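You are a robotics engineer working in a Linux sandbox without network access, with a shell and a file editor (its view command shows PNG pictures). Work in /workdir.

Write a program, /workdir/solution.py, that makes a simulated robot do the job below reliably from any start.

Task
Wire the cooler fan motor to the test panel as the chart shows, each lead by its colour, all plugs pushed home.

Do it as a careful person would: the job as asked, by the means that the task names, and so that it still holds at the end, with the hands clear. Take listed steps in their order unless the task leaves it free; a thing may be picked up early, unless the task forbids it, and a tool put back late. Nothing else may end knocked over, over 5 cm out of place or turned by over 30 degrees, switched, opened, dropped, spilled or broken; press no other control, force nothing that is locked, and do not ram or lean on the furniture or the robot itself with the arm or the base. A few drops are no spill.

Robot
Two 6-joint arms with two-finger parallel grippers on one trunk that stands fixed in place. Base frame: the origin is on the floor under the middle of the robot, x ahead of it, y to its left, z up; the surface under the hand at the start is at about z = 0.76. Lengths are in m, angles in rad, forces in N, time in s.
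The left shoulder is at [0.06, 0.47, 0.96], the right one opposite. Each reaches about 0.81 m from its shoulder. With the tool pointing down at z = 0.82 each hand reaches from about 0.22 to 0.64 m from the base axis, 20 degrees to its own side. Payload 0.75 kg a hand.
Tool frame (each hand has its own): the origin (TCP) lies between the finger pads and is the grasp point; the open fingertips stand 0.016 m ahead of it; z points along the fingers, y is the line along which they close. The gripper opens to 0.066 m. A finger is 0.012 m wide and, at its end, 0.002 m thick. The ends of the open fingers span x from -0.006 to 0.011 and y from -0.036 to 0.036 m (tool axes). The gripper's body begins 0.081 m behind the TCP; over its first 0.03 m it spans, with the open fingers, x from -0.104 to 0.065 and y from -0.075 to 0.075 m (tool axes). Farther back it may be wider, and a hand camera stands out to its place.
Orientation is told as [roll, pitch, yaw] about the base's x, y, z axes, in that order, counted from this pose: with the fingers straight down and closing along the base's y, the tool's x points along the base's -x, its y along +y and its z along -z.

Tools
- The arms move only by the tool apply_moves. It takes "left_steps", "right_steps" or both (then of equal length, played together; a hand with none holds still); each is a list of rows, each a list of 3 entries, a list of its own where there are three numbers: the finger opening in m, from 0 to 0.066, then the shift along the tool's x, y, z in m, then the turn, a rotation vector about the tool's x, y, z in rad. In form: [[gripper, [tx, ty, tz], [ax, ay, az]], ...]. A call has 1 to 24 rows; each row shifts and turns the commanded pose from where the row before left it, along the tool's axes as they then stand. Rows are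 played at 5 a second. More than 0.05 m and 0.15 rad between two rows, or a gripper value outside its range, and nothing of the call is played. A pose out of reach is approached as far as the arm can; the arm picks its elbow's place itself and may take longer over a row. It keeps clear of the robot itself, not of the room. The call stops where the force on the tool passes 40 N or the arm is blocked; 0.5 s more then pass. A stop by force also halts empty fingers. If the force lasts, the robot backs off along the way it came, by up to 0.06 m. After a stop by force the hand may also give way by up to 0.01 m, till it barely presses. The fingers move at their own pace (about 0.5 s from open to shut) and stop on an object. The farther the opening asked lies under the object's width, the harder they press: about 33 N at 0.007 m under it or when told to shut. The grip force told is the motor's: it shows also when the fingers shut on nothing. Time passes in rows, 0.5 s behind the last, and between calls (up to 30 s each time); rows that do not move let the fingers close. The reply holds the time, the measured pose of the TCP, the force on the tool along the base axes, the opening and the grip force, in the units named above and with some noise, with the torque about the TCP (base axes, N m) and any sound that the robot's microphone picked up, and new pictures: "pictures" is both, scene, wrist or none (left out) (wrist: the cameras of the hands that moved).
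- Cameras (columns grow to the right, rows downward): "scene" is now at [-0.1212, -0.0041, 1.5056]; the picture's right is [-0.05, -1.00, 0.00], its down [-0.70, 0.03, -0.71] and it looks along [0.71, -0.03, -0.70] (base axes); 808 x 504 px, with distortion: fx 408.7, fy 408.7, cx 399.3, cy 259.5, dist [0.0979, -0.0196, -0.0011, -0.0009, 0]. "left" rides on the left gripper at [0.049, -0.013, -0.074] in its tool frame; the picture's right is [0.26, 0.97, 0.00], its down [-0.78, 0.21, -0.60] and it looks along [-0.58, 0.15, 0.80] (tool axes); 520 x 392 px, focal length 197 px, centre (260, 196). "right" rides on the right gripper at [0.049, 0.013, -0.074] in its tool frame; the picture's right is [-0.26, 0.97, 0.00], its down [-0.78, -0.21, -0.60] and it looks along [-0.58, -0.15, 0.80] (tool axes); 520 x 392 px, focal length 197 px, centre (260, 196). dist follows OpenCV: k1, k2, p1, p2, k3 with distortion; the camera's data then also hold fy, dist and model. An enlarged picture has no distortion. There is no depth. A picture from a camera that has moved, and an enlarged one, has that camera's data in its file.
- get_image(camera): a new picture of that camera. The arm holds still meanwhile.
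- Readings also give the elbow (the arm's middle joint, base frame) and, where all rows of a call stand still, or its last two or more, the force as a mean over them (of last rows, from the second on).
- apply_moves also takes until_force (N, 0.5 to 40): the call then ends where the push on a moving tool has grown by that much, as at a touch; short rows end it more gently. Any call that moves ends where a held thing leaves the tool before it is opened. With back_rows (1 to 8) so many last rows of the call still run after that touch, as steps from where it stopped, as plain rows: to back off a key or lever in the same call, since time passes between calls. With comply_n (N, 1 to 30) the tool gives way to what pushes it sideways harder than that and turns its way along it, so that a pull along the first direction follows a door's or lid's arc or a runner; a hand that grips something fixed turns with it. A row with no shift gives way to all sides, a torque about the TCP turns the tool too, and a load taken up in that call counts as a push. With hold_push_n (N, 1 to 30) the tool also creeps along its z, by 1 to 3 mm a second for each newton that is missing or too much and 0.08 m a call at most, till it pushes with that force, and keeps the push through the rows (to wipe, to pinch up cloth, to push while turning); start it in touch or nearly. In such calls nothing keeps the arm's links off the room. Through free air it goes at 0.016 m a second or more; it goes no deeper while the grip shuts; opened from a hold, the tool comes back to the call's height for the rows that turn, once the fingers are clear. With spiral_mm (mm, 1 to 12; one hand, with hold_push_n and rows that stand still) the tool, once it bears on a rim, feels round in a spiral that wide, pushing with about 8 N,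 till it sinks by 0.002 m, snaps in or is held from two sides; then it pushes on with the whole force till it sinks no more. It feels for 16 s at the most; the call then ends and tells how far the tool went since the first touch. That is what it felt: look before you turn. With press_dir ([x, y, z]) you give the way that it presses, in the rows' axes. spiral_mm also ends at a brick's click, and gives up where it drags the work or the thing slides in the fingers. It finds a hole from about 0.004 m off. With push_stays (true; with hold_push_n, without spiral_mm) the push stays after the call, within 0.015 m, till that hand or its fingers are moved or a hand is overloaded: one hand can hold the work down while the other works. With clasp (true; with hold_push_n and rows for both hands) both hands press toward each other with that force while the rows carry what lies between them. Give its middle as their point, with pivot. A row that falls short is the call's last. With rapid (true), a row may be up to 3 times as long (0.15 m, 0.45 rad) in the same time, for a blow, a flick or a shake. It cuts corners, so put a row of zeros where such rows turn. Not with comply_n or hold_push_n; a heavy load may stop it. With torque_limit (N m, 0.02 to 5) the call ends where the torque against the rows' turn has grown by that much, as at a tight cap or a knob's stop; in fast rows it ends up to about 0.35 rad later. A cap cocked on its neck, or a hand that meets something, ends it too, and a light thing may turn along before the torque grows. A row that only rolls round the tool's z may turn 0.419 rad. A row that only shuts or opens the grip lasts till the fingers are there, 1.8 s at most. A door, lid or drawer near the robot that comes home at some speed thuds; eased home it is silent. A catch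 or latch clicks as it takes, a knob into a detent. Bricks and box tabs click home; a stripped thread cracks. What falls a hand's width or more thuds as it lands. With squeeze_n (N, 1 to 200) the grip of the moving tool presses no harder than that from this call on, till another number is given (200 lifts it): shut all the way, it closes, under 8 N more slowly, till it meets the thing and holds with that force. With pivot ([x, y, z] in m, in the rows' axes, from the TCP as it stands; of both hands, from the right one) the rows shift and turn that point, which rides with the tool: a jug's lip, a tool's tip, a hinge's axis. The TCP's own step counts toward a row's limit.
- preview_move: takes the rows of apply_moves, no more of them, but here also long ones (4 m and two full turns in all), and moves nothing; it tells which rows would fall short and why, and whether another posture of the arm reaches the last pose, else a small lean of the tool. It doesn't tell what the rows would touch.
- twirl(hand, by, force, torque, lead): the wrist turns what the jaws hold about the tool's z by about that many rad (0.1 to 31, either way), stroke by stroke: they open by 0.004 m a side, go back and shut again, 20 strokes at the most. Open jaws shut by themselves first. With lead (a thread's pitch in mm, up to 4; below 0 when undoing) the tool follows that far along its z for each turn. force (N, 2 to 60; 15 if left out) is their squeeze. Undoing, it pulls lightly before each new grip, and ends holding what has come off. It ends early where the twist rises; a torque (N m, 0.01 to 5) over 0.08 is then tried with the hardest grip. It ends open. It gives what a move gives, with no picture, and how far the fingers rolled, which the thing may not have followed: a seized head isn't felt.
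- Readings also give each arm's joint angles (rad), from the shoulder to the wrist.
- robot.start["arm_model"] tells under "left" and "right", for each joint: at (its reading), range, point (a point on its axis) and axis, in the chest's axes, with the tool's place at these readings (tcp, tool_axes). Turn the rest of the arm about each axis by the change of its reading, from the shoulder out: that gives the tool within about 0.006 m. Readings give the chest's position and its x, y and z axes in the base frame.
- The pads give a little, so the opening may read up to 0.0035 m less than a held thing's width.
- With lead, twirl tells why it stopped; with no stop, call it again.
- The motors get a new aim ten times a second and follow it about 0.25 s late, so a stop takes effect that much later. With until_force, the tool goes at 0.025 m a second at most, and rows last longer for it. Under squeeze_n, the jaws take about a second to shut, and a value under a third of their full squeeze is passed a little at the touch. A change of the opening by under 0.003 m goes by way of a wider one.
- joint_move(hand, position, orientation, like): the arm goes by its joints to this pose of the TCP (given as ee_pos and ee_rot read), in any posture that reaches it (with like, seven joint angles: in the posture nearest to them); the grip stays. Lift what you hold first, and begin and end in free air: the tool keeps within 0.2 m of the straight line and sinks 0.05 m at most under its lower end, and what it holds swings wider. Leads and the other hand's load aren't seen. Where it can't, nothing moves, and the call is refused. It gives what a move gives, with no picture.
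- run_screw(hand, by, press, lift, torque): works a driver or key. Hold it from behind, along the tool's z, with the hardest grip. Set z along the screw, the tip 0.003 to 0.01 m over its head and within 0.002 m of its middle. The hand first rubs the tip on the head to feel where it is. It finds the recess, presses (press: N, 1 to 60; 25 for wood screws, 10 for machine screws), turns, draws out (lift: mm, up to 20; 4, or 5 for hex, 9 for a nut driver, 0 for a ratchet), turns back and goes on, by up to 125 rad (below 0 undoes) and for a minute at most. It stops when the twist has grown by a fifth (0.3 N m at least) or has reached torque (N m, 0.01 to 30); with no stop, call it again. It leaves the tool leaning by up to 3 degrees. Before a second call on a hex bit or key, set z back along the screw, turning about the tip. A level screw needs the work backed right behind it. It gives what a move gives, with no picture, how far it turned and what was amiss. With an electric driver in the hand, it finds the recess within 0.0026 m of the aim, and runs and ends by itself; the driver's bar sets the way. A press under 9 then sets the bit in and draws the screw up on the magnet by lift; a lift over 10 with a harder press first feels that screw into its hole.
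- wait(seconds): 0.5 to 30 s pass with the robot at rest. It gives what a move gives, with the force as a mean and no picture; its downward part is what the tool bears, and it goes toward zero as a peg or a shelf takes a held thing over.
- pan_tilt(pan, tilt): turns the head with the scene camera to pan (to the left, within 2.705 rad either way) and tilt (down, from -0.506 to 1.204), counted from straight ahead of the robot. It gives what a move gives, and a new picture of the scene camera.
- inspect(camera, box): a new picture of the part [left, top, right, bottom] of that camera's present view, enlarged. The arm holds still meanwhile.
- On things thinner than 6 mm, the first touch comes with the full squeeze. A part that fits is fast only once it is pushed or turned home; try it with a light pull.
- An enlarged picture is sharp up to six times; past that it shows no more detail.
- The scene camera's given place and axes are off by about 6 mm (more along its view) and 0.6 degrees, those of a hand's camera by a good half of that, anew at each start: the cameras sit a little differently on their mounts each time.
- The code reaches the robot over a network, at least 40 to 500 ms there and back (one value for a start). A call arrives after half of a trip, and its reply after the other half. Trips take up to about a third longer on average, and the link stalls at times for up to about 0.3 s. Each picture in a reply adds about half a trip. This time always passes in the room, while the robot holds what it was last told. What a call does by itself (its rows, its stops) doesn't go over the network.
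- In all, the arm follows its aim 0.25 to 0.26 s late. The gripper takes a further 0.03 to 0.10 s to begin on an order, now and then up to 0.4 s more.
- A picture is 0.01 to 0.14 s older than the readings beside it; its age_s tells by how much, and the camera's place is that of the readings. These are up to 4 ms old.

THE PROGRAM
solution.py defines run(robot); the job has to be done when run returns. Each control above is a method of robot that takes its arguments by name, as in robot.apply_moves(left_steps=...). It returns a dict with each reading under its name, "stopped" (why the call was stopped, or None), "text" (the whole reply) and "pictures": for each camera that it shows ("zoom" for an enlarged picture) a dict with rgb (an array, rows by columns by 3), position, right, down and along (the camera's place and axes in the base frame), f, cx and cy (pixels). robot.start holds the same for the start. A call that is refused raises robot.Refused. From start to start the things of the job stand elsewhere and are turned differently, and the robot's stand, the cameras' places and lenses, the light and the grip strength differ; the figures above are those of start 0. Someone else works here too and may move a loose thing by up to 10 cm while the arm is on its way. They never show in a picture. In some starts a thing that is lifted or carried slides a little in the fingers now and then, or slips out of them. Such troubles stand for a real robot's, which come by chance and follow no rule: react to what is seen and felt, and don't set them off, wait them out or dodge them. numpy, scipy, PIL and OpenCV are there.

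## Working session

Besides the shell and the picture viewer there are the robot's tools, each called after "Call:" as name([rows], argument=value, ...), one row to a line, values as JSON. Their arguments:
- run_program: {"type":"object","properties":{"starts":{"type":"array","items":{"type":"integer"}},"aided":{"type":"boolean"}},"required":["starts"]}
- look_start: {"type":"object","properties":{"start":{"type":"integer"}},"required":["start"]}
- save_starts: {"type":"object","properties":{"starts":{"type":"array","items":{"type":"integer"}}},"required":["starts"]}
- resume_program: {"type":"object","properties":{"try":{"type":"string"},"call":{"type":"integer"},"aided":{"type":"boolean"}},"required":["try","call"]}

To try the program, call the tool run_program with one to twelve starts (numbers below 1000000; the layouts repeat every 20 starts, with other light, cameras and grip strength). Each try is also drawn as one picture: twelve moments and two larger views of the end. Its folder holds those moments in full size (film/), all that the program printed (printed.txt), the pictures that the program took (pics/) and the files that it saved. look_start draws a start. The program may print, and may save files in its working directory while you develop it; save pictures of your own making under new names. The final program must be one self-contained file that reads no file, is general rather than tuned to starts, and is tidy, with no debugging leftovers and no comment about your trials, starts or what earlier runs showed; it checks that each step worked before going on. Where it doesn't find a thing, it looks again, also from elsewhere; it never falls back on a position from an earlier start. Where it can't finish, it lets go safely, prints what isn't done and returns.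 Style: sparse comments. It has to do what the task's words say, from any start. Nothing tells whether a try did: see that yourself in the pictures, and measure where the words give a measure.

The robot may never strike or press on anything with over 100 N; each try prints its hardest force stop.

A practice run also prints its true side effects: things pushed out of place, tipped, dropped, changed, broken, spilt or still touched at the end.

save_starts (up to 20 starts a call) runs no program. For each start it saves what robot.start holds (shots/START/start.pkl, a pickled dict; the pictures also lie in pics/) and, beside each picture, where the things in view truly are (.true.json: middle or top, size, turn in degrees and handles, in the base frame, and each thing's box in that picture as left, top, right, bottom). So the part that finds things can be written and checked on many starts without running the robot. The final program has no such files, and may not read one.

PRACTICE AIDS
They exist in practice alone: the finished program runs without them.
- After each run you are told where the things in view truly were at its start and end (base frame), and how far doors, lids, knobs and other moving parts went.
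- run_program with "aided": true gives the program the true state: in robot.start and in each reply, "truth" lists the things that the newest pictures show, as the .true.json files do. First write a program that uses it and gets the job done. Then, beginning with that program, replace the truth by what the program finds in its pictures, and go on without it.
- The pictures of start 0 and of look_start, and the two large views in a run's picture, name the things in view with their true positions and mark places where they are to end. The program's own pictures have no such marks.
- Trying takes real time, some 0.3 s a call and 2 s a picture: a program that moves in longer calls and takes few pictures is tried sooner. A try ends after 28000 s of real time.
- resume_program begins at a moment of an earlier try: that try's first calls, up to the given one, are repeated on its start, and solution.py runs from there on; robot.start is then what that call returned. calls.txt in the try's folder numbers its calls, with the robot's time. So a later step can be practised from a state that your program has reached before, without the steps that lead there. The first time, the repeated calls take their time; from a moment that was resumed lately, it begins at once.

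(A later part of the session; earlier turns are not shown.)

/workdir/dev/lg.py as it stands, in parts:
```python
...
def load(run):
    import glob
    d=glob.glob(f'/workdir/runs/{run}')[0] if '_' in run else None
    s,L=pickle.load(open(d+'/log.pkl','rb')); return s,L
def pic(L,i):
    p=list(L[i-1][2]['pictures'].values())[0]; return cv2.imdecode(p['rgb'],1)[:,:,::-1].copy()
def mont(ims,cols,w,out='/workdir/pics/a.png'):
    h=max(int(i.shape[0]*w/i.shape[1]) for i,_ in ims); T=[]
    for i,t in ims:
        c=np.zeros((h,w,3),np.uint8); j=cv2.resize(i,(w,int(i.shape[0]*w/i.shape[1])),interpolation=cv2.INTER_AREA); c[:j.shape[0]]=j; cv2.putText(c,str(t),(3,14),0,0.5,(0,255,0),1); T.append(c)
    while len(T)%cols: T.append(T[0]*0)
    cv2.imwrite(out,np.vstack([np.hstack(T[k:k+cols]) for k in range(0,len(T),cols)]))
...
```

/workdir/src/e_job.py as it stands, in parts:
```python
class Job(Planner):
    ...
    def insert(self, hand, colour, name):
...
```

```bash
cd /workdir; cat src/c_motion.py src/d_plan.py
```

```text
def hand_spheres(opening):
    """The hand as rows of x, y, z, radius in tool axes; the first two are the fingertips."""
    half = opening / 2
    rows = [(0.002, s * (half + y), z, r) for y, z, r in
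            ((0.001, 0.009, 0.007), (0.005, -0.014, 0.011), (0.018, -0.05, 0.021)) for s in (1, -1)]
    rows += [(x, y, -0.097, 0.017) for x in (-0.02, 0.012) for y in (-0.06, -0.02, 0.02, 0.06)]
    rows += [(-0.093, y, z, 0.013) for y in (-0.011, 0.011) for z in (-0.092, -0.114)]
    rows += [(-0.06, 0, -0.108, 0.025), (0.054, 0, -0.082, 0.012), (0, 0, -0.125, 0.036), (0, 0, -0.165, 0.033),
             (0, 0, -0.2, 0.038)]
    return np.array(rows)


def box_distance(points, low, high):
    gaps = np.maximum(np.subtract(low, points), np.subtract(points, high))
    return norm(np.maximum(gaps, 0)) + np.minimum(gaps.max(-1), 0)


def post_distance(points, centre, radius, top):
    gaps = np.stack([norm(points[..., :2] - centre) - radius, points[..., 2] - top], -1)
    return norm(np.maximum(gaps, 0)) + np.minimum(gaps.max(-1), 0)


def penalty(value, enough, weight=1.0):
    return weight * (np.maximum(enough - value, 0) / enough) ** 2


class Rig:
    """Moves the arms clear of the things on the table, and takes pictures."""
    FRICTION = np.array([0.003, 0.010, 0.007, 0.003, 0.005, 0.004])
    STIFFNESS = np.array([65.0, 280, 280, 80, 150, 10])

    def __init__(self, robot):
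        self.robot, self.state = robot, robot.start
        self.arms = {hand: Arm(robot.start, hand) for hand in HANDS}
        self.world = World(self.arms)
        self.lag = {hand: np.zeros(6) for hand in HANDS}
        self.opening = {hand: 0.066 for hand in HANDS}
        self.held = {hand: None for hand in HANDS}
        self.seated = set()
        self.located, self.scene, self.views, self.table = False, None, [], None

    def joints(self, hand):
        arm, q = self.arms[hand], np.array(self.state[hand + '_joint angles'])[Arm.JOINTS]
        p, rot = arm.pose(q)
        read = Rotation.from_euler('xyz', self.state[hand + '_ee_rot']).as_matrix() @ DOWNWARD
        miss = np.r_[self.state[hand + '_ee_pos'] - p, unspin(read @ rot.T)]
        jac, weights = arm.jacobian(q), np.array([25.0] * 3 + [1.0] * 3)
        return q + np.linalg.solve(jac.T * weights @ jac + 0.1 * np.eye(6), jac.T * weights @ miss)

    def tool(self, hand):
        return self.world.tool(hand, self.joints(hand))

    def width(self, hand):
        return self.state[hand + '_gripper_width']

    def solve(self, hand, p, rot):
        """The readings at which the tool truly stands at this pose."""
        q = self.arms[hand].inverse(p, rot)
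        return q - self.world.error(hand, q)

    def body(self, hand, q, opening, held=None):
        p, rot, points, _ = self.arms[hand].forward(q)
        spheres = hand_spheres(opening)
        spheres[19, 1] = EYE[hand][1]
        if held:
            spheres = np.vstack([[[*(held.centre + s * held.axis), RADIUS] for s in (TIP - RADIUS, -HALF)], spheres])
        forearm = points[..., 4:5, :] + np.array([[0.2], [0.4], [0.6]]) * (points[..., 2:3, :] - points[..., 4:5, :])
        centres = np.concatenate([p[..., None, :] + spheres[:, :3] @ flip(rot), forearm], -2)
        return centres, np.r_[spheres[:, 3], [0.038] * 3]

    def distance(self, points, plugs=()):
        """From these points to the panel with its chart, the motor, and the plugs in the named sockets."""
        if not self.located:
            return points[..., 2] - 1.0
        found = []
        for name in ROWS:
            origin, inward, left = self.world.frame(name)
            local = (points - origin * [1, 1, 0]) @ np.array([inward, left, UP]).T
            if name == 'panel':
                found.append(box_distance(local, [0, -0.135, 0], [0.125, 0.135, 0.834]))
                local[..., 0] -= 0.17 * (local[..., 2] - 0.834)
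                found.append(box_distance(local, [0.04, -0.135, 0], [0.06, 0.135, 1.02]))
                found.append(box_distance(local, [0.04, -0.135, 0], [0.125, 0.135, 0.845]))
                found.append(box_distance(local, [0.04, -0.09, 0], [0.11, 0.09, 0.96]))
            else:
                found.append(box_distance(local, [0, -0.064, 0], [0.027, 0.064, 0.83]))
                found.append(box_distance(local, [0, -0.056, 0], [0.13, 0.056, 0.772]))
                found += [post_distance(local, [0.075, 0], r, top) for r, top in ((0.048, 0.888), (0.016, 0.9), (0.005, 0.926))]
        for name in plugs:
            inward, v = self.world.frame(name)[1], points - self.world.socket(name)
            found.append(norm(v - np.clip(v @ inward, -0.08, 0)[..., None] * inward) - RADIUS)
        return np.min(found, 0)

    def clearance(self, hand, q, opening, held=None, close=False, skip=None):
        """Least distance of the arm from everything, for the readings q; close is for work with the fingertips."""
        centres, radii = self.body(hand, q + self.world.error(hand, q), opening, held)
        fingers = 6 if held else 4
        gaps = self.distance(centres, self.seated - {skip}) - radii
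        gaps[..., :fingers] += 0.014 * close
        return np.minimum(gaps.min(-1), (centres[..., 2] - radii - TABLE)[..., fingers:].min(-1))

    def leeway(self, hand, q, opening):
        """How much nearer the robot would let the hand come to its own platform."""
        centres, radii = self.body(hand, q, opening)
        return (box_distance(centres, [-1, -1, 0], [0.153, 1, 0.815]) - radii).min(-1) - 0.032

    def strain(self, hand, q, opening, **options):
        """The cost of working in a posture; infinite where it cannot be taken."""
        slack, leeway = self.arms[hand].slack(q), self.leeway(hand, q, opening)
        clear = self.clearance(hand, q, opening, **options)
        cost = (penalty(clear, 0.022, 5) + penalty(leeway, 0.02, 3) + penalty(slack, 0.3, 1.5)
                + penalty(np.abs(q[..., 4]), 0.4, 3))
        return np.where((slack > 0.05) & (leeway > 0.001) & (clear > 0.006), cost, np.inf)

    def rows(self, hand, path, pace):
        """Eased rows along a joint path, each leading by what the joints' friction holds back."""
        arm, start = self.arms[hand], self.joints(hand)
        p, rot = arm.pose(path)
        efforts = np.max([norm(np.diff(p, axis=0)) / 0.046, norm(unspin(flip(rot[:-1]) @ rot[1:])) / 0.14,
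                          np.abs(np.diff(path, axis=0)).max(1) / 0.17], 0)
        marks = np.r_[0, np.cumsum(efforts + 1e-9)]
        count = int(1.5 * marks[-1] / pace) + 2
        while True:
            t = np.arange(1, count + 1) / count
            aims = np.array([np.interp(marks[-1] * t * t * (3 - 2 * t), marks, column) for column in path.T]).T
            commands, lag = [start + self.lag[hand]], self.lag[hand]
            for aim, step in zip(aims, np.diff(np.vstack([start, aims]), axis=0)):
                lag = lag + (self.FRICTION * np.sign(step) - lag) * np.minimum(1, np.abs(step) / 0.001)
                commands.append(aim + lag)
            p, rot = arm.pose(np.array(commands))
            shifts, turns = apply(flip(rot[:-1]), np.diff(p, axis=0)), unspin(flip(rot[:-1]) @ rot[1:])
            if norm(shifts).max() < 0.0495 and norm(turns).max() < 0.148:
                return [[self.opening[hand], s.tolist(), a.tolist()] for s, a in zip(shifts, turns)], commands[-1], lag
            count += 1

    def send(self, hand, rows, **options):
        self.state = self.robot.apply_moves(**{hand + '_steps': rows}, **options)
        if self.held[hand] and self.width(hand) < 0.005:
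            self.held[hand] = None
            raise Setback('the plug slipped out of the fingers')
        return self.state

    def follow(self, hand, path, pace=1.0, **options):
        """Plays a joint path; tells whether a touch that was asked for ended it."""
        start = self.joints(hand)
        path = np.vstack([start, path])
        rows, command, lag = self.rows(hand, path, pace)
        if len(rows) > 24:
            fine = np.linspace(0, len(path) - 1, 2 * len(path) - 1)
            path = np.array([np.interp(fine, np.arange(len(path)), column) for column in path.T]).T
            half = len(path) // 2
            return self.follow(hand, path[1:half + 1], pace, **options) or self.follow(hand, path[half + 1:], pace, **options)
        reply = self.send(hand, rows, **options)
        end = self.joints(hand)
        if reply['stopped'] and 'until_force' in options:
            self.lag[hand] = lag
            return True
        astray = norm(self.arms[hand].pose(end)[0] - self.arms[hand].pose(path[-1])[0]) > 0.03
        if reply['stopped'] or astray:
            self.lag[hand] = np.zeros(6)
            raise Setback(f'the {hand} arm did not get through')
        tracked = np.clip(command - end, -1.6 * self.FRICTION, 1.6 * self.FRICTION)
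        self.lag[hand] = np.where(np.abs(end - start) > 2.5 * self.FRICTION, lag, tracked)
        return False

    def line(self, hand, p, rot=None, pace=0.6, **options):
        """Takes the tool straight to a true pose."""
        q = self.joints(hand)
        p0, rot0 = self.world.tool(hand, q)
        turn = np.zeros(3) if rot is None else unspin(rot @ rot0.T)
        path, true = [], q + self.world.error(hand, q)
        for t in np.linspace(0.125, 1, 8):
            true = self.arms[hand].nearest(p0 + t * (p - p0), spin(t * turn) @ rot0, true)
            q = true - self.world.error(hand, q)
            q = true - self.world.error(hand, q)
            path.append(q)
        if self.arms[hand].slack(np.array(path)).min() < min(0, self.arms[hand].slack(self.joints(hand)) - 0.02):
            raise Setback(f'the {hand} arm cannot reach there')
        return self.follow(hand, path, pace, **options)

    def shift_aim(self, hand, change):
        """Moves the joints' aim by a small step, whether or not the joints can follow."""
        aim = self.joints(hand) + self.lag[hand]
        (p0, p1), (rot0, rot1) = self.arms[hand].pose(np.array([aim, aim + change]))
        row = [self.opening[hand], (rot0.T @ (p1 - p0) / 2).tolist(), (unspin(rot0.T @ rot1) / 2).tolist()]
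        reply = self.send(hand, [row, row])
        self.lag[hand] = (aim + change - self.joints(hand)) * (not reply['stopped'])
        return reply

    def travel(self, hand, goal, pace=1.0, opening=None, anchor=None):
        """Takes the arm to the readings goal along the best of many arcs; anchor is where a held lead ends."""
        arm, start, held = self.arms[hand], self.joints(hand), self.held[hand]
        if opening is not None:
            self.opening[hand] = opening
        width = max(self.opening[hand], self.width(hand))
        p0, p1 = arm.pose(np.array([start, goal]))[0]
        t = np.linspace(0, 1, 25)[:, None]
        blend = np.hstack([(1 - t) ** 3, 3 * t * (1 - t) ** 2, 3 * t * t * (1 - t), t ** 3])

        def shortfall(gaps):
            ends = np.minimum(gaps[:, :1] + 0.3 * t.T, gaps[:, -1:] + 0.3 * (1 - t.T))
            return np.maximum(np.minimum(0.04, ends) - gaps, 0).max(1)

        def best(lifts, backs, outs, timings):
            points, shares = [], []
            for lift, back, out, timing in product(lifts, backs, outs, timings):
                offset = np.array([-back, SIDE[hand] * out, lift])
                controls = np.array([p0, p0 + 0.15 * (p1 - p0) + offset, p1 - 0.15 * (p1 - p0) + offset, p1])
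                if lift:
                    controls[1:3, 2] = np.maximum(controls[1:3, 2], max(p0[2], p1[2]))
                points.append(blend @ controls)
                shares.append(t ** timing if timing >= 1 else 1 - (1 - t) ** (1 / timing))
            points, guess = np.array(points), start + t * (goal - start) + 0 * np.array(shares)
            guess[..., 3:] = (start + np.array(shares) * (goal - start))[..., 3:]
            paths = arm.through(points, guess)
            clear, leeway = self.clearance(hand, paths, width, held), self.leeway(hand, paths, width)
            short = shortfall(clear)
            if held:
                short += 0.5 * shortfall(self.distance(points * [1, 1, 0] + (TABLE + 0.02) * UP))
            if anchor is not None:
                far = norm(points - anchor)
                short += 0.3 * (far.max(1) - far[:, [0, -1]].max(1))
            faults = (np.maximum(np.minimum(0.01, leeway[:, [0, -1]].min(1) - 0.001) - leeway.min(1), 0)
                      + norm(arm.pose(paths)[0] - points).max(1) + 0.1 * np.maximum(-arm.slack(paths).min(1), 0))
            cost = (norm(np.diff(points, axis=1)).sum(1) + 0.1 * norm(np.diff(paths, axis=1)).sum(1) + 20 * short
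                    + 600 * short ** 2 + 100 * faults)
            return paths[cost.argmin()], (short + faults)[cost.argmin()]

        path, fault = best((0, 0.04), (0, 0.05), (0,), (1,))
        if fault > 0.004:
            path, fault = best((0, 0.05, 0.12, 0.22), (0, 0.07, 0.16), (0, 0.1, 0.22), (0.4, 1, 2.5))
        self.follow(hand, path[1:], pace)

    def grip(self, hand, opening):
        self.opening[hand] = opening
        if opening > 0:
            self.held[hand] = None
        self.send(hand, [[opening, [0, 0, 0], [0, 0, 0]]])

    def rest(self, hand):
        return self.solve(hand, np.array([0.29, 0.44 * SIDE[hand], 1.1]), DOWNWARD)

    def park(self, hand):
        if norm(self.joints(hand) - self.rest(hand)) > 0.15:
            self.travel(hand, self.rest(hand))

    def glance(self, hand):
        q = self.joints(hand)
        self.world.arrive(hand, q)
        return self.world.settle(View(self.robot.get_image(camera=hand)['pictures'][hand], hand, q, self.width(hand)))

    def zoom(self, hand, point, power):
        """An enlarged picture from a hand's camera, centred near a point."""
        q, first = self.joints(hand), self.robot.start['pictures'][hand]
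        self.world.arrive(hand, q)
        p, rot = self.world.tool(hand, q)
        p0, rot0 = self.arms[hand].pose(self.arms[hand].at)
        place = p0 + rot0 @ ((point - p) @ rot - self.world.x[self.world.part[hand, 'mount']][:3])
        box = zoom_box(View(first).project(place), first, power)
        return self.world.settle(View(self.robot.inspect(camera=hand, box=box)['pictures']['zoom'], hand, q, self.width(hand)))


def zoom_box(pixel, picture, power):
    size = np.array(picture['rgb'].shape[1::-1])
    half = size / (2 * power)
    middle = np.clip(pixel, half, size - half)
    return [int(round(v)) for v in (*(middle - half), *(middle + half))]


Plan = namedtuple('Plan', 'cost hand tilt skew plug socket')
TILTS = np.radians([10, 16, 21, 26, 31, 36])
SKEWS = np.radians([-36, -24, -12, 0, 12, 24, 36])
ROLLS = np.radians([-40, -30, -20, -10, 0, 10, 20, 30, 40])
JAW, RELEASE, HOVER, PIN = 0.026, 0.02, 0.07, TIP - HALF


def mesh(*values):
    return [a.ravel() for a in np.meshgrid(*values, indexing='ij')]


def flat(points, z=0.0):
    return points * [1, 1, 0] + np.multiply.outer(z, UP)


def grasp_pose(centre, yaw, tilt):
    """The tool with its fingertips on the table, to either side of a lying plug."""
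    ahead = 0.006 * np.cos(tilt) + 0.016 * np.sin(tilt) - 0.007
    height = 0.011 * np.sin(tilt) + 0.016 * np.cos(tilt)
    return flat(centre, TABLE + height) - np.asarray(ahead)[..., None] * heading(yaw), stance(yaw, tilt)


def usual_hold(tilt):
    p, rot = grasp_pose(np.zeros(3), 0.0, tilt)
    return Plug(apply(flip(rot), (TABLE + RADIUS) * UP - p), rot[..., 0, :], 1.0)


class Scout(Rig):
    """Finds the motor, the panel and the plugs."""

    def overlook(self, point, focal=1150):
        box = zoom_box(View(self.scene).project(point), self.scene, focal / self.scene['f'])
        return self.world.settle(View(self.robot.inspect(camera='scene', box=box)['pictures']['zoom']))

    def hidden(self, points, margin=0.0):
        """Whether the motor or the panel stands between the head camera and these points."""
        rays = self.views[0].place - points
        steps = np.arange(0, 0.27, 0.01)[:, None] * (rays / rays[..., 2:])[..., None, :]
        return self.distance(points[..., None, :] + steps).min(-1) < margin

    def locate(self, views, units=ROWS):
        """Brings the poses of the units up to date; tells whether their free sockets were all found."""
        discs, complete = [dark_discs(view) for view in views], True
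        for name in units:
            free = [socket for socket in ROWS[name][0] if socket not in self.seated]
            enough = min(len(free), max(3, len(free) - 2))
            found = [self.world.match(view, blobs, free) if self.located else {} for view, blobs in zip(views, discs)]
            if max(map(len, found)) < enough:
                rows = [find_row(view, blobs, name, free) for view, blobs in zip(views, discs) if len(blobs)]
                pose, hits = max(rows, key=lambda row: len(row[1]), default=(None, {}))
                if len(hits) >= max(enough, 3):
                    self.world.reset(name, pose)
                    found = [self.world.match(view, blobs, free) for view, blobs in zip(views, discs)]
            complete &= max(map(len, found)) >= enough
            for i, view in enumerate(views):
                if len(found[i]) >= min(2, len(free)):
                    self.world.learn(view, found[i])
                    used = np.array(list(found[i].values())).reshape(-1, 1, 2)
                    discs[i] = discs[i][np.all(norm(discs[i][:, :2] - used) > 1, 0)]
        return complete

    def look(self):
        for hand in HANDS:
            self.park(hand)
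        for tilt, x in ((0.9, 0.42), (0.75, 0.55), (1.05, 0.35)):
            if self.scene is None:
                self.state = self.robot.pan_tilt(pan=0.0, tilt=tilt)
                self.scene = self.state['pictures']['scene']
            self.views = [self.overlook(np.array([x, y, TABLE])) for y in (0, 0.3, -0.3)]
            if self.locate(self.views) or self.located:
                self.located = True
                self.table = TableMap([self.world.settle(view) for view in self.views], self.hidden)
                return
            self.scene = None
        raise Setback('the sockets of the motor and the panel are not to be seen')

    def loose_plugs(self, colour, views):
        found = [plug for view in views for plug in lying_plugs(view, colour, TableMap.LOW + 0.04, TableMap.HIGH - 0.04)
                 if plug.score > 0.6 and self.distance(plug.centre) > 0.008
                 and (view.hand or not self.hidden(plug.centre) and self.table.around(plug.centre) > 0.4)]
        plugs = []
        for plug in sorted(found, key=lambda plug: -plug.score):
            if all(norm(plug.centre - other.centre) > 0.011 for other in plugs):
                plugs.append(plug)
        return plugs[:len(set(CHART[colour]) - self.seated)]

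    def calibrate(self, hand):
        """Shows the sockets to a hand's camera from several sides, to learn where that arm truly stands."""
        views = []
        for swing, dip, far in ((55, 38, 0.34), (25, 58, 0.27), (0, 48, 0.23)):
            origin, inward, left = self.world.frame('panel')
            more, turn, aside = mesh((0, 0.03, 0.06), np.radians([0, 10, 20]), (0.06, 0.1, 0.14))
            yaw, dip = bearing(inward) - SIDE[hand] * (np.radians(swing) + turn), np.radians(dip)
            rot = stance(yaw, np.pi / 2 - dip - 0.2)
            eye = origin + SIDE[hand] * aside[:, None] * left - (far + more)[:, None] * (np.cos(dip) * heading(yaw) - np.sin(dip) * UP)
            q = self.solve(hand, eye - rot @ EYE[hand], rot)
            cost = (self.strain(hand, q, 0.066) + penalty(self.clearance(hand, q, 0.066), 0.05, 8)
                    + 5 * more + turn + 3 * np.abs(aside - 0.08) + 0.3 * norm(q - self.joints(hand)))
            if np.isfinite(cost.min()):
                self.travel(hand, q[cost.argmin()], opening=0.066)
                views.append(self.glance(hand))
                self.sight(views[-1], 3)
        for side in (1, -1) if views else ():
            corner, pixel, clarity = fingertip([self.world.settle(view) for view in views], side)
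            if clarity > 0.25:
                self.world.learn_mount(views[-1], corner, pixel)

    def sight(self, view, least):
        """Takes in the free sockets that a hand's camera shows."""
        found = self.world.match(view, dark_discs(view), [name for name in OWNER if name not in self.seated])
        if len(found) < least:
            return {}
        self.world.learn(view, found)
        return found


class Planner(Scout):
    """Chooses arm, grasp and posture."""

    def facing(self, name, held, roll, gap, rise=0.0):
        """The tool with a held plug in line with a socket and its tip this far before the face."""
        inward = self.world.frame(name)[1]
        rot = stance(bearing(inward), np.arcsin(held.axis[..., 2]), roll)
        rot = between(apply(rot, held.axis), inward) @ rot
        return self.world.socket(name) - gap * inward + rise * UP - apply(rot, held.centre + TIP * held.axis), rot

    def insertions(self, hand, name, held, roll):
        """The cost of each way into a socket, and the readings at which it begins."""
        seat, front, above = (self.solve(hand, *self.facing(name, held, roll, *where))
                              for where in ((-PIN,), (0.026,), (0.045, 0.1)))
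        cost = (self.strain(hand, seat, RELEASE, close=True, skip=name)
                + (self.strain(hand, front, 0.01, close=True, skip=name) + self.strain(hand, above, 0.01)) / 2)
        return cost + 1.5 * roll ** 2 + 3 * np.maximum(norm(seat - above) + norm(seat - front) - 1.2, 0), above

    def grasps(self, hand, centre, yaw, tilt):
        """The cost of each way to grasp a lying plug, and the readings at which it begins."""
        p, rot = grasp_pose(centre, yaw, tilt)
        low, high = self.solve(hand, p, rot), self.solve(hand, p + HOVER * UP, rot)
        spheres = hand_spheres(JAW)[2:]
        undersides = p[..., None, :] + spheres[:, :3] @ flip(rot) - spheres[:, 3:] * UP
        crowding = (self.table.may_be_filled(undersides) * ramp(undersides[..., 2], 0.88, 0.8)).max(-1)
        return (self.strain(hand, low, JAW, close=True) + self.strain(hand, high, JAW) / 2 + 4 * crowding
                + 3 * np.maximum(norm(high - low) - 0.7, 0) + 4 * (tilt - 0.43) ** 2), high

    def entangled(self, colour, plug):
        """Whether other wires lie where the fingers close."""
        points = plug.centre + patch(range(-14, 10, 3), (-14, -11, -8, 8, 11, 14)) @ level_frame(plug.axis)[:2]
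        return any(self.table.at(layer, points).sum() > 2 for other, layer in self.table.leads.items()
                   if other not in (colour, 'black'))

    def plan(self, plug, socket, hands=HANDS):
        """The best way to take a lying plug to a socket, or with no socket just to pick it up."""
        plans = []
        for hand in hands:
            tilt, skew = mesh(TILTS, SKEWS)
            cost, q = self.grasps(hand, plug.centre, bearing(plug.axis) + skew, tilt)
            cost = cost + 4 * skew ** 2 + 0.1 * norm(q - self.rest(hand))
            if socket:
                held_tilt, roll = mesh(TILTS, ROLLS)
                after, goal = self.insertions(hand, socket, usual_hold(held_tilt), roll)
                cost += np.where(tilt[:, None] == held_tilt, after + 0.04 * norm(q[:, None] - goal) ** 2, np.inf).min(1)
            i = cost.argmin()
            plans.append(Plan(cost[i], hand, tilt[i], skew[i], plug, socket))
        return min(plans, key=lambda plan: plan.cost)

    def mouth(self, name):
        """Where the wire leaves a plug in this socket."""
        return self.world.socket(name) - 0.045 * self.world.frame(name)[1]

    def spots(self):
        """Open places on the table, with a cost for how narrow each is."""
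        x, y = mesh(np.arange(0.23, 0.56, 0.015), np.arange(-0.44, 0.45, 0.025))
        points = np.stack([x, y, 0 * x + TABLE + RADIUS], -1)
        taken = ~self.table.bare | np.any(list(self.table.leads.values()), 0)
        room = self.table.at(self.table.room(taken), points)
        keep = (self.table.around(points) > 0.6) & (self.distance(points, self.seated) > 0.045)
        return points[keep], penalty(room[keep], 0.035, 4)

    def onward(self, centres, yaws, socket):
        """The cost of taking plugs that lay like this to a socket."""
        costs = []
        for hand, tilt in product(HANDS, TILTS[[2, 3, 4]]):
            after, goal = self.insertions(hand, socket, usual_hold(tilt), ROLLS)
            if np.isfinite(after.min()):
                cost, q = self.grasps(hand, centres, yaws, tilt + 0 * yaws)
                costs.append(cost + (after + 0.04 * norm(q[:, None] - goal) ** 2).min(1))
        return np.min(costs + [np.full(len(centres), np.inf)], 0)

    def choose(self, colour, plugs):
        """The next step with a lead. Its legs are not to cross, and a plug that no arm can take to its socket is moved."""
        free = [name for name in CHART[colour] if name not in self.seated]
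        plans = []
        for plug in plugs:
            doubt = 3 * self.entangled(colour, plug) + 4 * max(0.85 - plug.score, 0)
            for name in free + [None]:
                plan = self.plan(plug, name)
                crossed = name and len(plugs) == 2 and (
                    (np.cross(plug.axis, sum(other.centre - plug.centre for other in plugs))[2] > 0)
                    != (sum(self.world.socket(other)[1] - self.world.socket(name)[1] for other in free) > 0))
                plans.append(plan._replace(cost=plan.cost + doubt + (5 * crossed + 4 * (name != free[-1]) if name else 12)))
        return min(plans, key=lambda plan: plan.cost)
```

```bash
cd /workdir; cat src/e_job.py; cat dev/tail.py; cat dev/build.sh
```

```text
class Job(Planner):
    """Picks the plugs up and pushes them home."""

    def spot(self, hand, colour, plug, reach):
        """Finds a lying plug again with the hand's camera."""
        view = self.zoom(hand, plug.centre, 1.6)
        found = [other for other in lying_plugs(view, colour, plug.centre - reach, plug.centre + reach)
                 if other.score > 0.55 and other.axis @ plug.axis > 0.85]
        if not found:
            raise Setback(f'the {colour} plug is not where it was seen')
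        return min(found, key=lambda other: norm(other.centre - plug.centre) - 0.04 * other.score)

    def touch_down(self, hand, p, rot):
        """Lowers the tool until it meets the table, which is expected at p."""
        for _ in range(3):
            before = self.tool(hand)[0][2]
            touched = self.line(hand, p - 0.012 * UP, rot, until_force=6)
            height = self.tool(hand)[0][2]
            if touched and (height < p[2] + 0.002 or before - height < 0.002):
                break
        return height - p[2]

    def examine(self, hand, colour):
        """Measures how the plug sits between the fingers."""
        (p, rot), held = self.tool(hand), self.held[hand]
        view = self.zoom(hand, p + rot @ (held.centre + 0.012 * held.axis), 2.4)
        fit = held_plug(view, colour, held)
        if fit.score > 0.5:
            self.held[hand] = held = fit
        proud = HALF + (held.centre - [-0.006, 0, 0.016]) @ held.axis
        if not 0.001 < proud < 0.025 or not 0.05 < held.axis[2] < 0.75:
            raise Setback(f'the {colour} plug sits badly in the fingers')
        return view

    def pick(self, colour, plan):
        hand, plug = plan.hand, plan.plug

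        def pose(rise):
            p, rot = grasp_pose(plug.centre, bearing(plug.axis) + plan.skew, plan.tilt)
            return p + rise * UP, rot

        self.travel(hand, self.solve(hand, *pose(HOVER)), opening=JAW)
        plug = self.spot(hand, colour, plug, 0.025)
        self.line(hand, *pose(0.024))
        plug = self.spot(hand, colour, plug, 0.012)
        if norm(self.tool(hand)[0] - pose(0.024)[0]) > 0.003:
            self.line(hand, *pose(0.016))
        if self.touch_down(hand, *pose(0)) > 0.008:
            raise Setback('the fingers came down on something')
        self.grip(hand, 0.0)
        if not 0.0075 < self.width(hand) < 0.0118:
            raise Setback(f'the fingers did not close on the {colour} plug alone')
        self.held[hand] = usual_hold(plan.tilt)
        self.line(hand, *pose(HOVER))
        self.examine(hand, colour)

    def lay(self, hand, colour):
        """Puts the held plug down where it can be taken to its socket."""
        held, free = self.held[hand], [name for name in CHART[colour] if name not in self.seated]
        anchor, here = self.anchor(colour), self.tool(hand)[0]
        centres, cost = self.spots()
        cost += 5 * norm(centres - here)
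        if anchor is not None:
            cost += penalty(LENGTH[colour] - norm(centres - anchor), 0.13, 30)
        index, yaw = mesh(np.argsort(cost)[:120], np.radians(np.arange(-150, 151, 30)))
        tilt = np.clip(np.arcsin(held.axis[2]), 0.1, 0.7)
        own, q = self.grasps(hand, centres[index], yaw, tilt + 0 * yaw)
        cost = cost[index] + own + 0.2 * norm(q - self.joints(hand)) ** 2
        few = np.argsort(cost)[:500]
        i = few[np.argmin(cost[few] + np.minimum(self.onward(centres[index[few]], yaw[few], free[0]), 20))]
        if np.isfinite(cost[i]):
            self.travel(hand, q[i], anchor=anchor)
            self.touch_down(hand, *grasp_pose(centres[index[i]], yaw[i], tilt))
        self.let_go(hand)

    def let_go(self, hand, opening=JAW):
        self.grip(hand, opening)
        p, rot = self.tool(hand)
        self.line(hand, p - 0.03 * rot[:, 2] + 0.025 * UP)

    def anchor(self, colour):
        return next((self.mouth(name) for name in CHART[colour] if name in self.seated), None)

    def aloft(self, hand, point, yaw):
        """The readings for holding a plug high over a point, heading as nearly along yaw as the arm allows."""
        turn, tilt = mesh(np.radians(np.arange(-90, 91, 10)), np.radians(np.arange(30, 101, 10)))
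        q = self.solve(hand, point, stance(yaw + turn, tilt))
        cost = self.strain(hand, q, 0.01) + 2 * turn ** 2 + (tilt - 1.3) ** 2 + 0.2 * norm(q - self.joints(hand)) ** 2
        if not np.isfinite(cost.min()):
            raise Setback(f'the {hand} arm cannot lift the lead clear')
        return q[cost.argmin()]

    def hang(self, hand, colour, name):
        """Carries a lead hanging free, and sets its other plug down before the sockets."""
        top = TABLE + LENGTH[colour] + 0.08
        p, rot = self.tool(hand)
        ahead = unit(flat(rot @ self.held[hand].axis))
        self.line(hand, flat(p - 0.07 * ahead, TABLE + 0.17), pace=1.0)
        self.travel(hand, self.aloft(hand, flat(p - 0.07 * ahead, top), bearing(ahead)))
        self.peek(hand, colour, 'lifted')
        if colour == 'black':
            spot = (self.world.socket('COM') * 0.7 + 0.3 * self.world.socket('N'))
        else:
            spot = self.world.socket('4 uF' if colour == 'blue' else '2.5 uF')
            spot[1] = max(spot[1], -0.05)
        inward = self.world.frame('panel')[1]
        spot = spot - 0.04 * inward
        self.travel(hand, self.aloft(hand, flat(spot, top), bearing(inward)), pace=0.6)
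        self.send(hand, [[0.0, [0, 0, 0], [0, 0, 0]]] * 8)
        self.peek(hand, colour, 'hanging')
        way = unit(flat(self.world.socket(name) - 0.15 * inward - spot))
        self.travel(hand, self.aloft(hand, flat(spot + 0.04 * way, top - 0.09), bearing(inward)), pace=0.5)
        self.peek(hand, colour, 'touch')
        self.travel(hand, self.aloft(hand, flat(spot + 0.16 * way, top - 0.15), bearing(inward)), pace=0.5)
        self.peek(hand, colour, 'laid')
        self.travel(hand, self.solve(hand, *self.facing(name, self.held[hand], 0.0, 0.06, 0.13)), pace=0.5)
        self.peek(hand, colour, 'waiting')

    def approach(self, hand, name):
        """The roll with which to enter a socket, and the readings for a look at it from above."""
        cost, q = self.insertions(hand, name, self.held[hand], ROLLS)
        i = np.argmin(cost + 0.04 * norm(q - self.joints(hand)) ** 2)
        if not np.isfinite(cost[i]):
            raise Setback(f'the plug cannot be brought to {name} as it is held')
        return ROLLS[i], q[i]

    def aim(self, hand, colour, name, roll, gap, reach):
        """Holds the plug just before a socket and measures both; tells whether the socket was seen."""
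        p, rot = self.facing(name, self.held[hand], roll, gap)
        self.line(hand, p - 0.25 * EYE[hand][1] * rot[:, 1] * (gap + 0.01) / 0.03, rot)
        view = self.examine(hand, colour)
        centre, share = fit_disc(view, self.world.socket(name), self.world.frame(name)[2], reach)
        if share > 0.25:
            self.world.learn(view, {name: view.project(centre)}, 0.0004)
        return share > 0.25

    def tip(self, hand, name):
        """Where the held plug's tip stands from a socket: inward, to the left and up."""
        (p, rot), held = self.tool(hand), self.held[hand]
        return level_frame(self.world.frame(name)[1]) @ (p + rot @ (held.centre + TIP * held.axis) - self.world.socket(name))

    def push(self, hand, name, roll, rise):
        """Feeds the pin in, steering the hand back on the axis at every step; tells whether it snapped home."""
        self.line(hand, *self.facing(name, self.held[hand], roll, 0.007, rise), pace=0.3)
        frame, slack = level_frame(self.world.frame(name)[1]), self.lag[hand]
        tip, idle, free, stuck = self.tip(hand, name), self.state[hand + '_force'] @ frame[0], 1.0, 0
        for _ in range(32):
            inside = tip[0] > 0.003
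            astray = tip[1:] - np.clip(tip[1:], -0.0015, 0.0015) if inside else tip[1:] - [0, rise]
            step = np.r_[0.0005 + 0.002 * free, -0.8 * astray] @ frame
            load = (1 - free) * (2.5 if inside else 1.5 if stuck < 3 else 0) * frame[0]
            jac = self.arms[hand].jacobian(self.joints(hand))
            reply = self.shift_aim(hand, np.linalg.solve(jac, np.r_[step, 0, 0, 0]) + load @ jac[:3] / self.STIFFNESS)
            before, tip, force = tip, self.tip(hand, name), reply[hand + '_force'] @ frame[0]
            if tip[0] < -0.002:
                idle = force
            else:
                free = ramp(tip[0] - before[0], 0.0003, 0.002)
                stuck += free < 0.5
            home = 'snap' in str(reply.get('heard'))
            if (home or reply['stopped'] or idle - force > 24 or tip[0] > PIN + 0.004 or norm(tip[1:]) > 0.005
                    or tip[0] < 0.003 and (stuck > 5 or idle - force > 10)):
                break
        self.shift_aim(hand, np.clip(slack, -self.FRICTION, self.FRICTION) - self.lag[hand])
        return home

    def back_off(self, hand, distance):
        p, rot = self.tool(hand)
        self.line(hand, p - distance * rot @ self.held[hand].axis, pace=0.3)

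    def insert(self, hand, colour, name):
        roll, q = self.approach(hand, name)
        self.travel(hand, q, pace=0.8, anchor=self.anchor(colour))
        self.world.loosen(OWNER[name], [0.001, 0.001, 0.005])
        if not any(OWNER[seen] == OWNER[name] for seen in self.sight(self.glance(hand), 1)):
            raise Setback(f'{name} is not where it was seen')
        for rise in (0.0003, 0.0008, -0.001, 0.002, -0.002):
            seen = [self.aim(hand, colour, name, roll, gap, reach) for gap, reach in ((0.026, 0.007), (0.014, 0.004))]
            if not any(seen):
                break
            home = self.push(hand, name, roll, rise)
            self.world.loosen(OWNER[name], [0.001, 0.001, 0.01])
            if home:
                self.seated.add(name)
                self.let_go(hand, RELEASE)
                return
            self.back_off(hand, 0.03)
        raise Setback(f'the {colour} plug did not go into {name}')

    def advance(self, colour):
        """Does the next thing that this lead needs."""
        plugs = self.loose_plugs(colour, self.views)
        if not plugs:
            raise Setback(f'no loose {colour} plug is to be seen')
        plan = self.choose(colour, plugs)
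        if not np.isfinite(plan.cost):
            raise Setback(f'no hand can get at the {colour} plug')
        self.pick(colour, plan)
        if plan.socket is None:
            self.lay(plan.hand, colour)
            return
        if colour != 'red' and self.anchor(colour) is None:
            self.hang(plan.hand, colour, plan.socket)
        self.insert(plan.hand, colour, plan.socket)

    def recover(self, colour):
        for hand in HANDS:
            try:
                if self.held[hand]:
                    self.lay(hand, colour)
                elif self.tool(hand)[0][2] < 0.83:
                    self.let_go(hand)
            except Setback as trouble:
                print(trouble)

    def work(self):
        self.look()
        for hand in HANDS:
            self.calibrate(hand)
            self.park(hand)
        failures = dict.fromkeys(CHART, 0)
        while True:
            self.look()
            todo = [colour for colour, names in CHART.items() if not self.seated.issuperset(names) and failures[colour] < 3]
            if not todo:
                return
            try:
                self.advance(todo[0])
            except Setback as trouble:
                print(trouble)
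                failures[todo[0]] += 1
                self.recover(todo[0])


def run(robot):
    job = Job(robot)
    job.work()
    for colour, names in CHART.items():
        for name in names:
            if name not in job.seated:
                print(f'Not done: the {colour} lead is not plugged into {name}.')


import pickle, traceback, time as _time
np.set_printoptions(precision=4, suppress=True, linewidth=200)
TRACE = []
def _short(v):
    if isinstance(v, Plug): return 'Plug(%s,%s,%.2f)' % (np.round(np.asarray(v.centre) * 1e3, 1), np.round(v.axis, 2), v.score)
    if isinstance(v, Plan): return 'Plan(%.1f %s t%.0f s%.0f %s %s)' % (v.cost, v.hand, np.degrees(v.tilt), np.degrees(v.skew), _short(v.plug), v.socket)
    if isinstance(v, View): return 'view'
    if isinstance(v, dict): return '{%s}' % ','.join(map(str, v))
    if isinstance(v, (list, tuple)): return '(%s)' % ', '.join(map(_short, v))
    if isinstance(v, np.ndarray): return 'R' if v.shape == (3, 3) else str(v) if v.size < 7 else 'arr'
    if isinstance(v, float): return '%.4f' % v
    return str(v)
class Recorder:
    def __init__(s, robot):
        s.robot, s.log, s.start, s.Refused = robot, [], robot.start, robot.Refused
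    def __getattr__(s, name):
        def call(**k):
            try: r = getattr(s.robot, name)(**k)
            except s.Refused as e:
                s.log.append((name, k, str(e))); raise
            s.log.append((name, k, dict(r, pictures={c: dict(p, rgb=cv2.imencode('.png', p['rgb'])[1]) for c, p in r.get('pictures', {}).items()})))
            if r.get('stopped') or r.get('heard') or 'as far as the arm' in r['text']:
                TRACE.append('%4d   ! %s %s %s' % (len(s.log), str(r.get('stopped'))[:110], r.get('heard'), 'SHORT' if 'as far as the arm' in r['text'] else ''))
            return r
        return call
REC = [None]
def _traced(owner, name, enter=False):
    f = owner[name] if isinstance(owner, dict) else getattr(owner, name)
    def g(*a, **k):
        args = a if isinstance(owner, dict) else a[1:]
        if enter: TRACE.append('%4d > %s %s' % (len(REC[0].log), name, _short(args)))
        try: r = f(*a, **k)
        except Setback as e:
            TRACE.append('%4d   %s SETBACK %s' % (len(REC[0].log), name, e)); raise
        if not enter: TRACE.append('%4d   %s %s -> %s' % (len(REC[0].log), name, _short(args), _short(r)))
        return r
    if isinstance(owner, dict): owner[name] = g
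    else: setattr(owner, name, g)
for _n in ('look', 'calibrate', 'pick', 'hang', 'lay', 'insert', 'recover', 'dangle', 'reseat', 'unplug', 'search', 'drag'):
    if hasattr(Job, _n): _traced(Job, _n, True)
for _n in ('locate', 'loose_plugs', 'choose', 'spot', 'touch_down', 'sight', 'approach', 'push', 'depth'):
    if hasattr(Job, _n): _traced(Job, _n)
for _n in ('held_plug', 'fit_disc', 'fingertip'): _traced(globals(), _n)
_run = run
def run(robot):
    REC[0] = rec = Recorder(robot)
    try: _run(rec)
    except Exception as e: TRACE.append(traceback.format_exc()); print("CRASH", repr(e))
    finally:
        if type(robot).__name__ not in ('Fake', 'Replay'):
            pickle.dump((rec.start, rec.log), open('log.pkl', 'wb')); open('trace.txt', 'w').write('\n'.join(TRACE) + '\n')
_shift = Job.shift_aim
NOW = {}
def shift_aim(self, hand, change):
    r = _shift(self, hand, change); name = NOW['name']; B = level_frame(self.world.frame(name)[1])
    T = [t for t in r.get('truth', []) if t['name'] == NOW['colour'] + ' banana plug' and norm(np.array(t['centre']) - self.tool(hand)[0]) < 0.025]
    TRACE.append('%4d      tip %s F %s %s' % (len(REC[0].log), (self.tip(hand, name) * 1e3).round(1), (B @ r[hand + '_force']).round(1), [t['tilt'] for t in T]))
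    return r
Job.shift_aim = shift_aim
_insert = Job.insert
def insert(self, hand, colour, name):
    NOW.update(name=name, colour=colour); return _insert(self, hand, colour, name)
Job.insert = insert
_look = Job.look
def look(self):
    _look(self); T = {}
    for n, k, r in REC[0].log[-3:]:
        for t in r.get('truth', []):
            if 'plug' in t['name']: T[t['name'][:3], tuple(t['centre'])] = t
    o, n, l = self.world.frame('panel')
    TRACE.append('%4d   TRUTH ' % len(REC[0].log) + ' '.join('%s(%d,%d,%d|%d)' % (k[0], *(1e3 * (np.array(k[1]) - [0, 0, .76])), t['tilt']) for k, t in sorted(T.items())))
Job.look = look
def peek(self, hand, colour, tag):
    self.overlook(np.array([0.3, 0.08, 0.86]), 760)
    T = [t for t in REC[0].log[-1][2].get('truth', []) if t['name'] == colour + ' banana plug']
    p, rot = self.tool(hand)
    TRACE.append('%4d   PEEK %s tcp (%d,%d,%d) yaw %d tilt %d ' % (len(REC[0].log), tag, *(1e3 * (p - [0, 0, .76])), np.degrees(bearing(rot @ [-1, 0, 1])), np.degrees(np.arccos(-rot[2, 2]))) + ' '.join('(%d,%d,%d|%d|%d)' % (*(1e3 * (np.array(t['centre']) - [0, 0, .76])), t['tilt'], t['yaw']) for t in T if norm(np.array(t['centre']) - p) > 0.03))
Job.peek = peek
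#!/bin/sh
cd /workdir
if [ "$1" = final ]; then cat src/[a-e]_*.py > solution.py; else cat src/[a-e]_*.py dev/tail.py > solution.py; fi
python3 -m py_compile solution.py && wc -l solution.py
```

```bash
cd /workdir; ls runs | tail -30; ls runs/014* | head -50; cat dev/pk.sh dev/tr.sh dev/lg.py dev/ed.py
```

```text
004_start0
005_start0
006_start0
006_start12
006_start7
007_start10
008_start4
009_start0
009_start12
009_start2
010_start0
010_start12
010_start13
010_start2
011_start0
011_start12
011_start13
011_start2
012_start0
012_start12
012_start7
013_start0
013_start12
013_start13
013_start2
014_start12
014_start13
014_start2
014_start6
014_start8
runs/014_start12:
calls.txt
film
film.png
log.pkl
pics
printed.txt
solution.py
trace.txt

runs/014_start13:
calls.txt
film
film.png
log.pkl
pics
printed.txt
solution.py
trace.txt

runs/014_start2:
calls.txt
film
film.png
log.pkl
pics
printed.txt
solution.py
trace.txt

runs/014_start6:
calls.txt
film
film.png
log.pkl
pics
printed.txt
solution.py
trace.txt

runs/014_start8:
calls.txt
film
film.png
log.pkl
pics
printed.txt
solution.py
trace.txt
#!/bin/sh
grep -h "PEEK\|> pick\|push\|SETBACK" /workdir/runs/$1/trace.txt | grep -v "spot SETB" | sed 's/Plug(\[ *\([^ ]*\)  *\([^ ]*\)  *[^]]*\],\[ *\([^ ]*\)  *\([^ ]*\)  *[^]]*\]/P(\1 \2|\3 \4/; s/  */ /g; s/PEEK //; s/Plan(//' | cut -c1-110
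#!/bin/sh
# tr.sh run from to
awk -v a=${2:-20} -v b=${3:-99999} '$1+0>=a && $1+0<=b' /workdir/runs/$1/trace.txt | grep -v "  locate\|fingertip\|  spot (\|force on the tool changed\|choose" | sed 's/(view, [a-z]*, Plug([^)]*))//; s/fit_disc (view, \(\[[^]]*\]\), \[[^]]*\],/disc \1/; s/(view, view, view)//; s/  */ /g; s/\[ /[/g' | cut -c1-${W:-130}
import pickle,cv2,numpy as np,sys
def load(run):
    import glob
    d=glob.glob(f'/workdir/runs/{run}')[0] if '_' in run else None
    s,L=pickle.load(open(d+'/log.pkl','rb')); return s,L
def pic(L,i):
    p=list(L[i-1][2]['pictures'].values())[0]; return cv2.imdecode(p['rgb'],1)[:,:,::-1].copy()
def mont(ims,cols,w,out='/workdir/pics/a.png'):
    h=max(int(i.shape[0]*w/i.shape[1]) for i,_ in ims); T=[]
    for i,t in ims:
        c=np.zeros((h,w,3),np.uint8); j=cv2.resize(i,(w,int(i.shape[0]*w/i.shape[1])),interpolation=cv2.INTER_AREA); c[:j.shape[0]]=j; cv2.putText(c,str(t),(3,14),0,0.5,(0,255,0),1); T.append(c)
    while len(T)%cols: T.append(T[0]*0)
    cv2.imwrite(out,np.vstack([np.hstack(T[k:k+cols]) for k in range(0,len(T),cols)]))
if __name__=='__main__':
    cols,w=int(sys.argv[1]),int(sys.argv[2]); ims=[]
    for a in sys.argv[3:]:
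        if '_' in a: s,L=load(a); name=a[9:]
        elif '-' in a:
            lo,hi=map(int,a.split('-')); ims+=[(pic(L,i),f'{name}:{i}') for i in range(lo,min(hi,len(L))+1) if not isinstance(L[i-1][2],str) and L[i-1][2]['pictures']]
        else: ims.append((pic(L,int(a)),f'{name}:{a}'))
    mont(ims,cols,w)
def sub(f,a,b):
    f='/workdir/'+f; s=open(f).read(); assert s.count(a)==1,(f,a,s.count(a)); open(f,'w').write(s.replace(a,b))
def cut(f,a,b,new):
    f='/workdir/'+f; s=open(f).read(); i=s.index(a); j=s.index(b,i) if b else len(s); open(f,'w').write(s[:i]+new+s[j:])
A,B,C,D,E='src/a_base.py','src/b_vision.py','src/c_motion.py','src/d_plan.py','src/e_job.py'
```

View /workdir/start0/pics/000_scene.png

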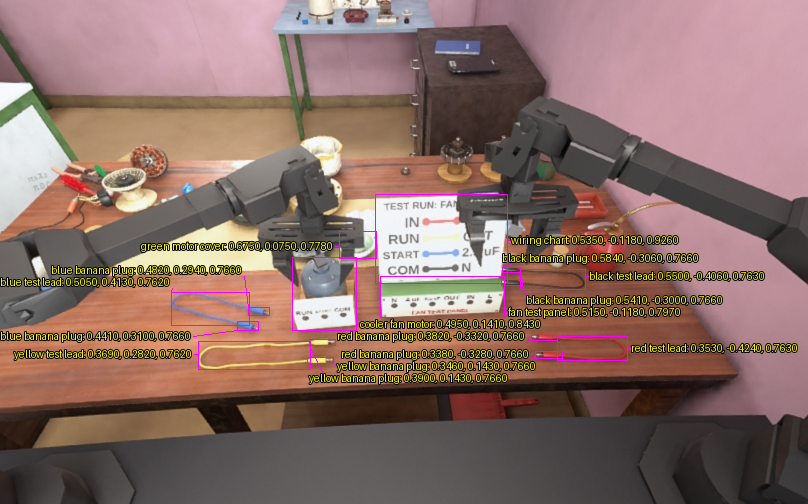

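```bash
cd /workdir; ls runs/014_start12/film; python3 - <<'E'
import cv2,glob,numpy as np
import sys; sys.path.insert(0,'dev')
from lg import *
ims=[]
for s in (12,2,13,8,6):
    st,L=load(f'014_start{s}')
    idx=[i+1 for i,(n,k,r) in enumerate(L) if n=='inspect' and k.get('camera')=='scene']
    ims.append((pic(L,idx[-3]),f'{s}'))
mont(ims,3,600)
E
dev/pk.sh 014_start13 | head -70
```

```text
00_0s.png
01_21s.png
02_55s.png
03_82s.png
04_104s.png
05_138s.png
06_173s.png
07_218s.png
08_277s.png
09_352s.png
10_433s.png
11_520s.png
 23 > pick (yellow, 0.7 left t16 s0 P(309. 325.4|-0.18 -0.98,1.00) RUN))
 34 lifted tcp (327,400,551) yaw -80 tilt 80 (264,320,52|16|109)
 38 hanging tcp (306,-27,549) yaw -36 tilt 70 (257,-73,45|9|149)
 40 touch tcp (291,10,459) yaw 3 tilt 69 (260,15,16|55|-155)
 42 laid tcp (238,118,399) yaw 4 tilt 69 (263,24,9|73|-137)
 44 waiting tcp (247,226,183) yaw 5 tilt 15 (259,20,9|75|-168)
 63 push (left, RUN, 0.0000, 0.0003) -> True
 69 > pick (yellow, 0.9 left t26 s12 P(295.1 54.9|0.44 -0.9,0.99) OUT))
 97 push (left, OUT, -0.1745, 0.0003) -> True
 103 > pick (blue, 0.7 left t21 s0 P(460.9 340.8|-0.02 -1.,0.99) START))
 115 lifted tcp (458,415,468) yaw -79 tilt 69 (415,329,62|21|116)
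 119 hanging tcp (303,12,467) yaw -16 tilt 50 (183,130,75|25|163)
 121 touch tcp (284,52,377) yaw 4 tilt 59 (175,129,-23|3|-173)
 123 laid tcp (218,149,322) yaw 3 tilt 70 (187,146,-102|2|-174)
 125 waiting tcp (251,185,182) yaw 4 tilt 18 (181,175,-216|2|-171)
 145 push (left, START, 0.1745, 0.0003) -> True
 160 > pick (black, 0.7 right t26 s0 P(411.3 -247.8|0.14 0.99,0.94) N))
 171 lifted tcp (399,-327,398) yaw 81 tilt 69 (365,-294,52|15|68)
 175 hanging tcp (304,130,398) yaw 43 tilt 60 (212,21,70|27|51)
 177 touch tcp (273,102,311) yaw 13 tilt 60 (215,10,16|54|92)
 179 laid tcp (174,35,245) yaw 4 tilt 70 (204,14,8|78|-168)
 181 waiting tcp (243,60,191) yaw 5 tilt 25 (196,0,6|90|-160)
 202 push (right, N, 0.0000, 0.0003) -> True
 217 > pick (red, 1.0 right t26 s12 P(271.6 -295.|0.18 0.98,0.90) IN))
 247 push (right, IN, 0.0000, 0.0003) -> True
 253 > pick (red, 0.3 right t26 s0 P(298. -230.6|0.76 -0.65,0.98) L))
 281 push (right, L, 0.0000, 0.0003) -> True
```

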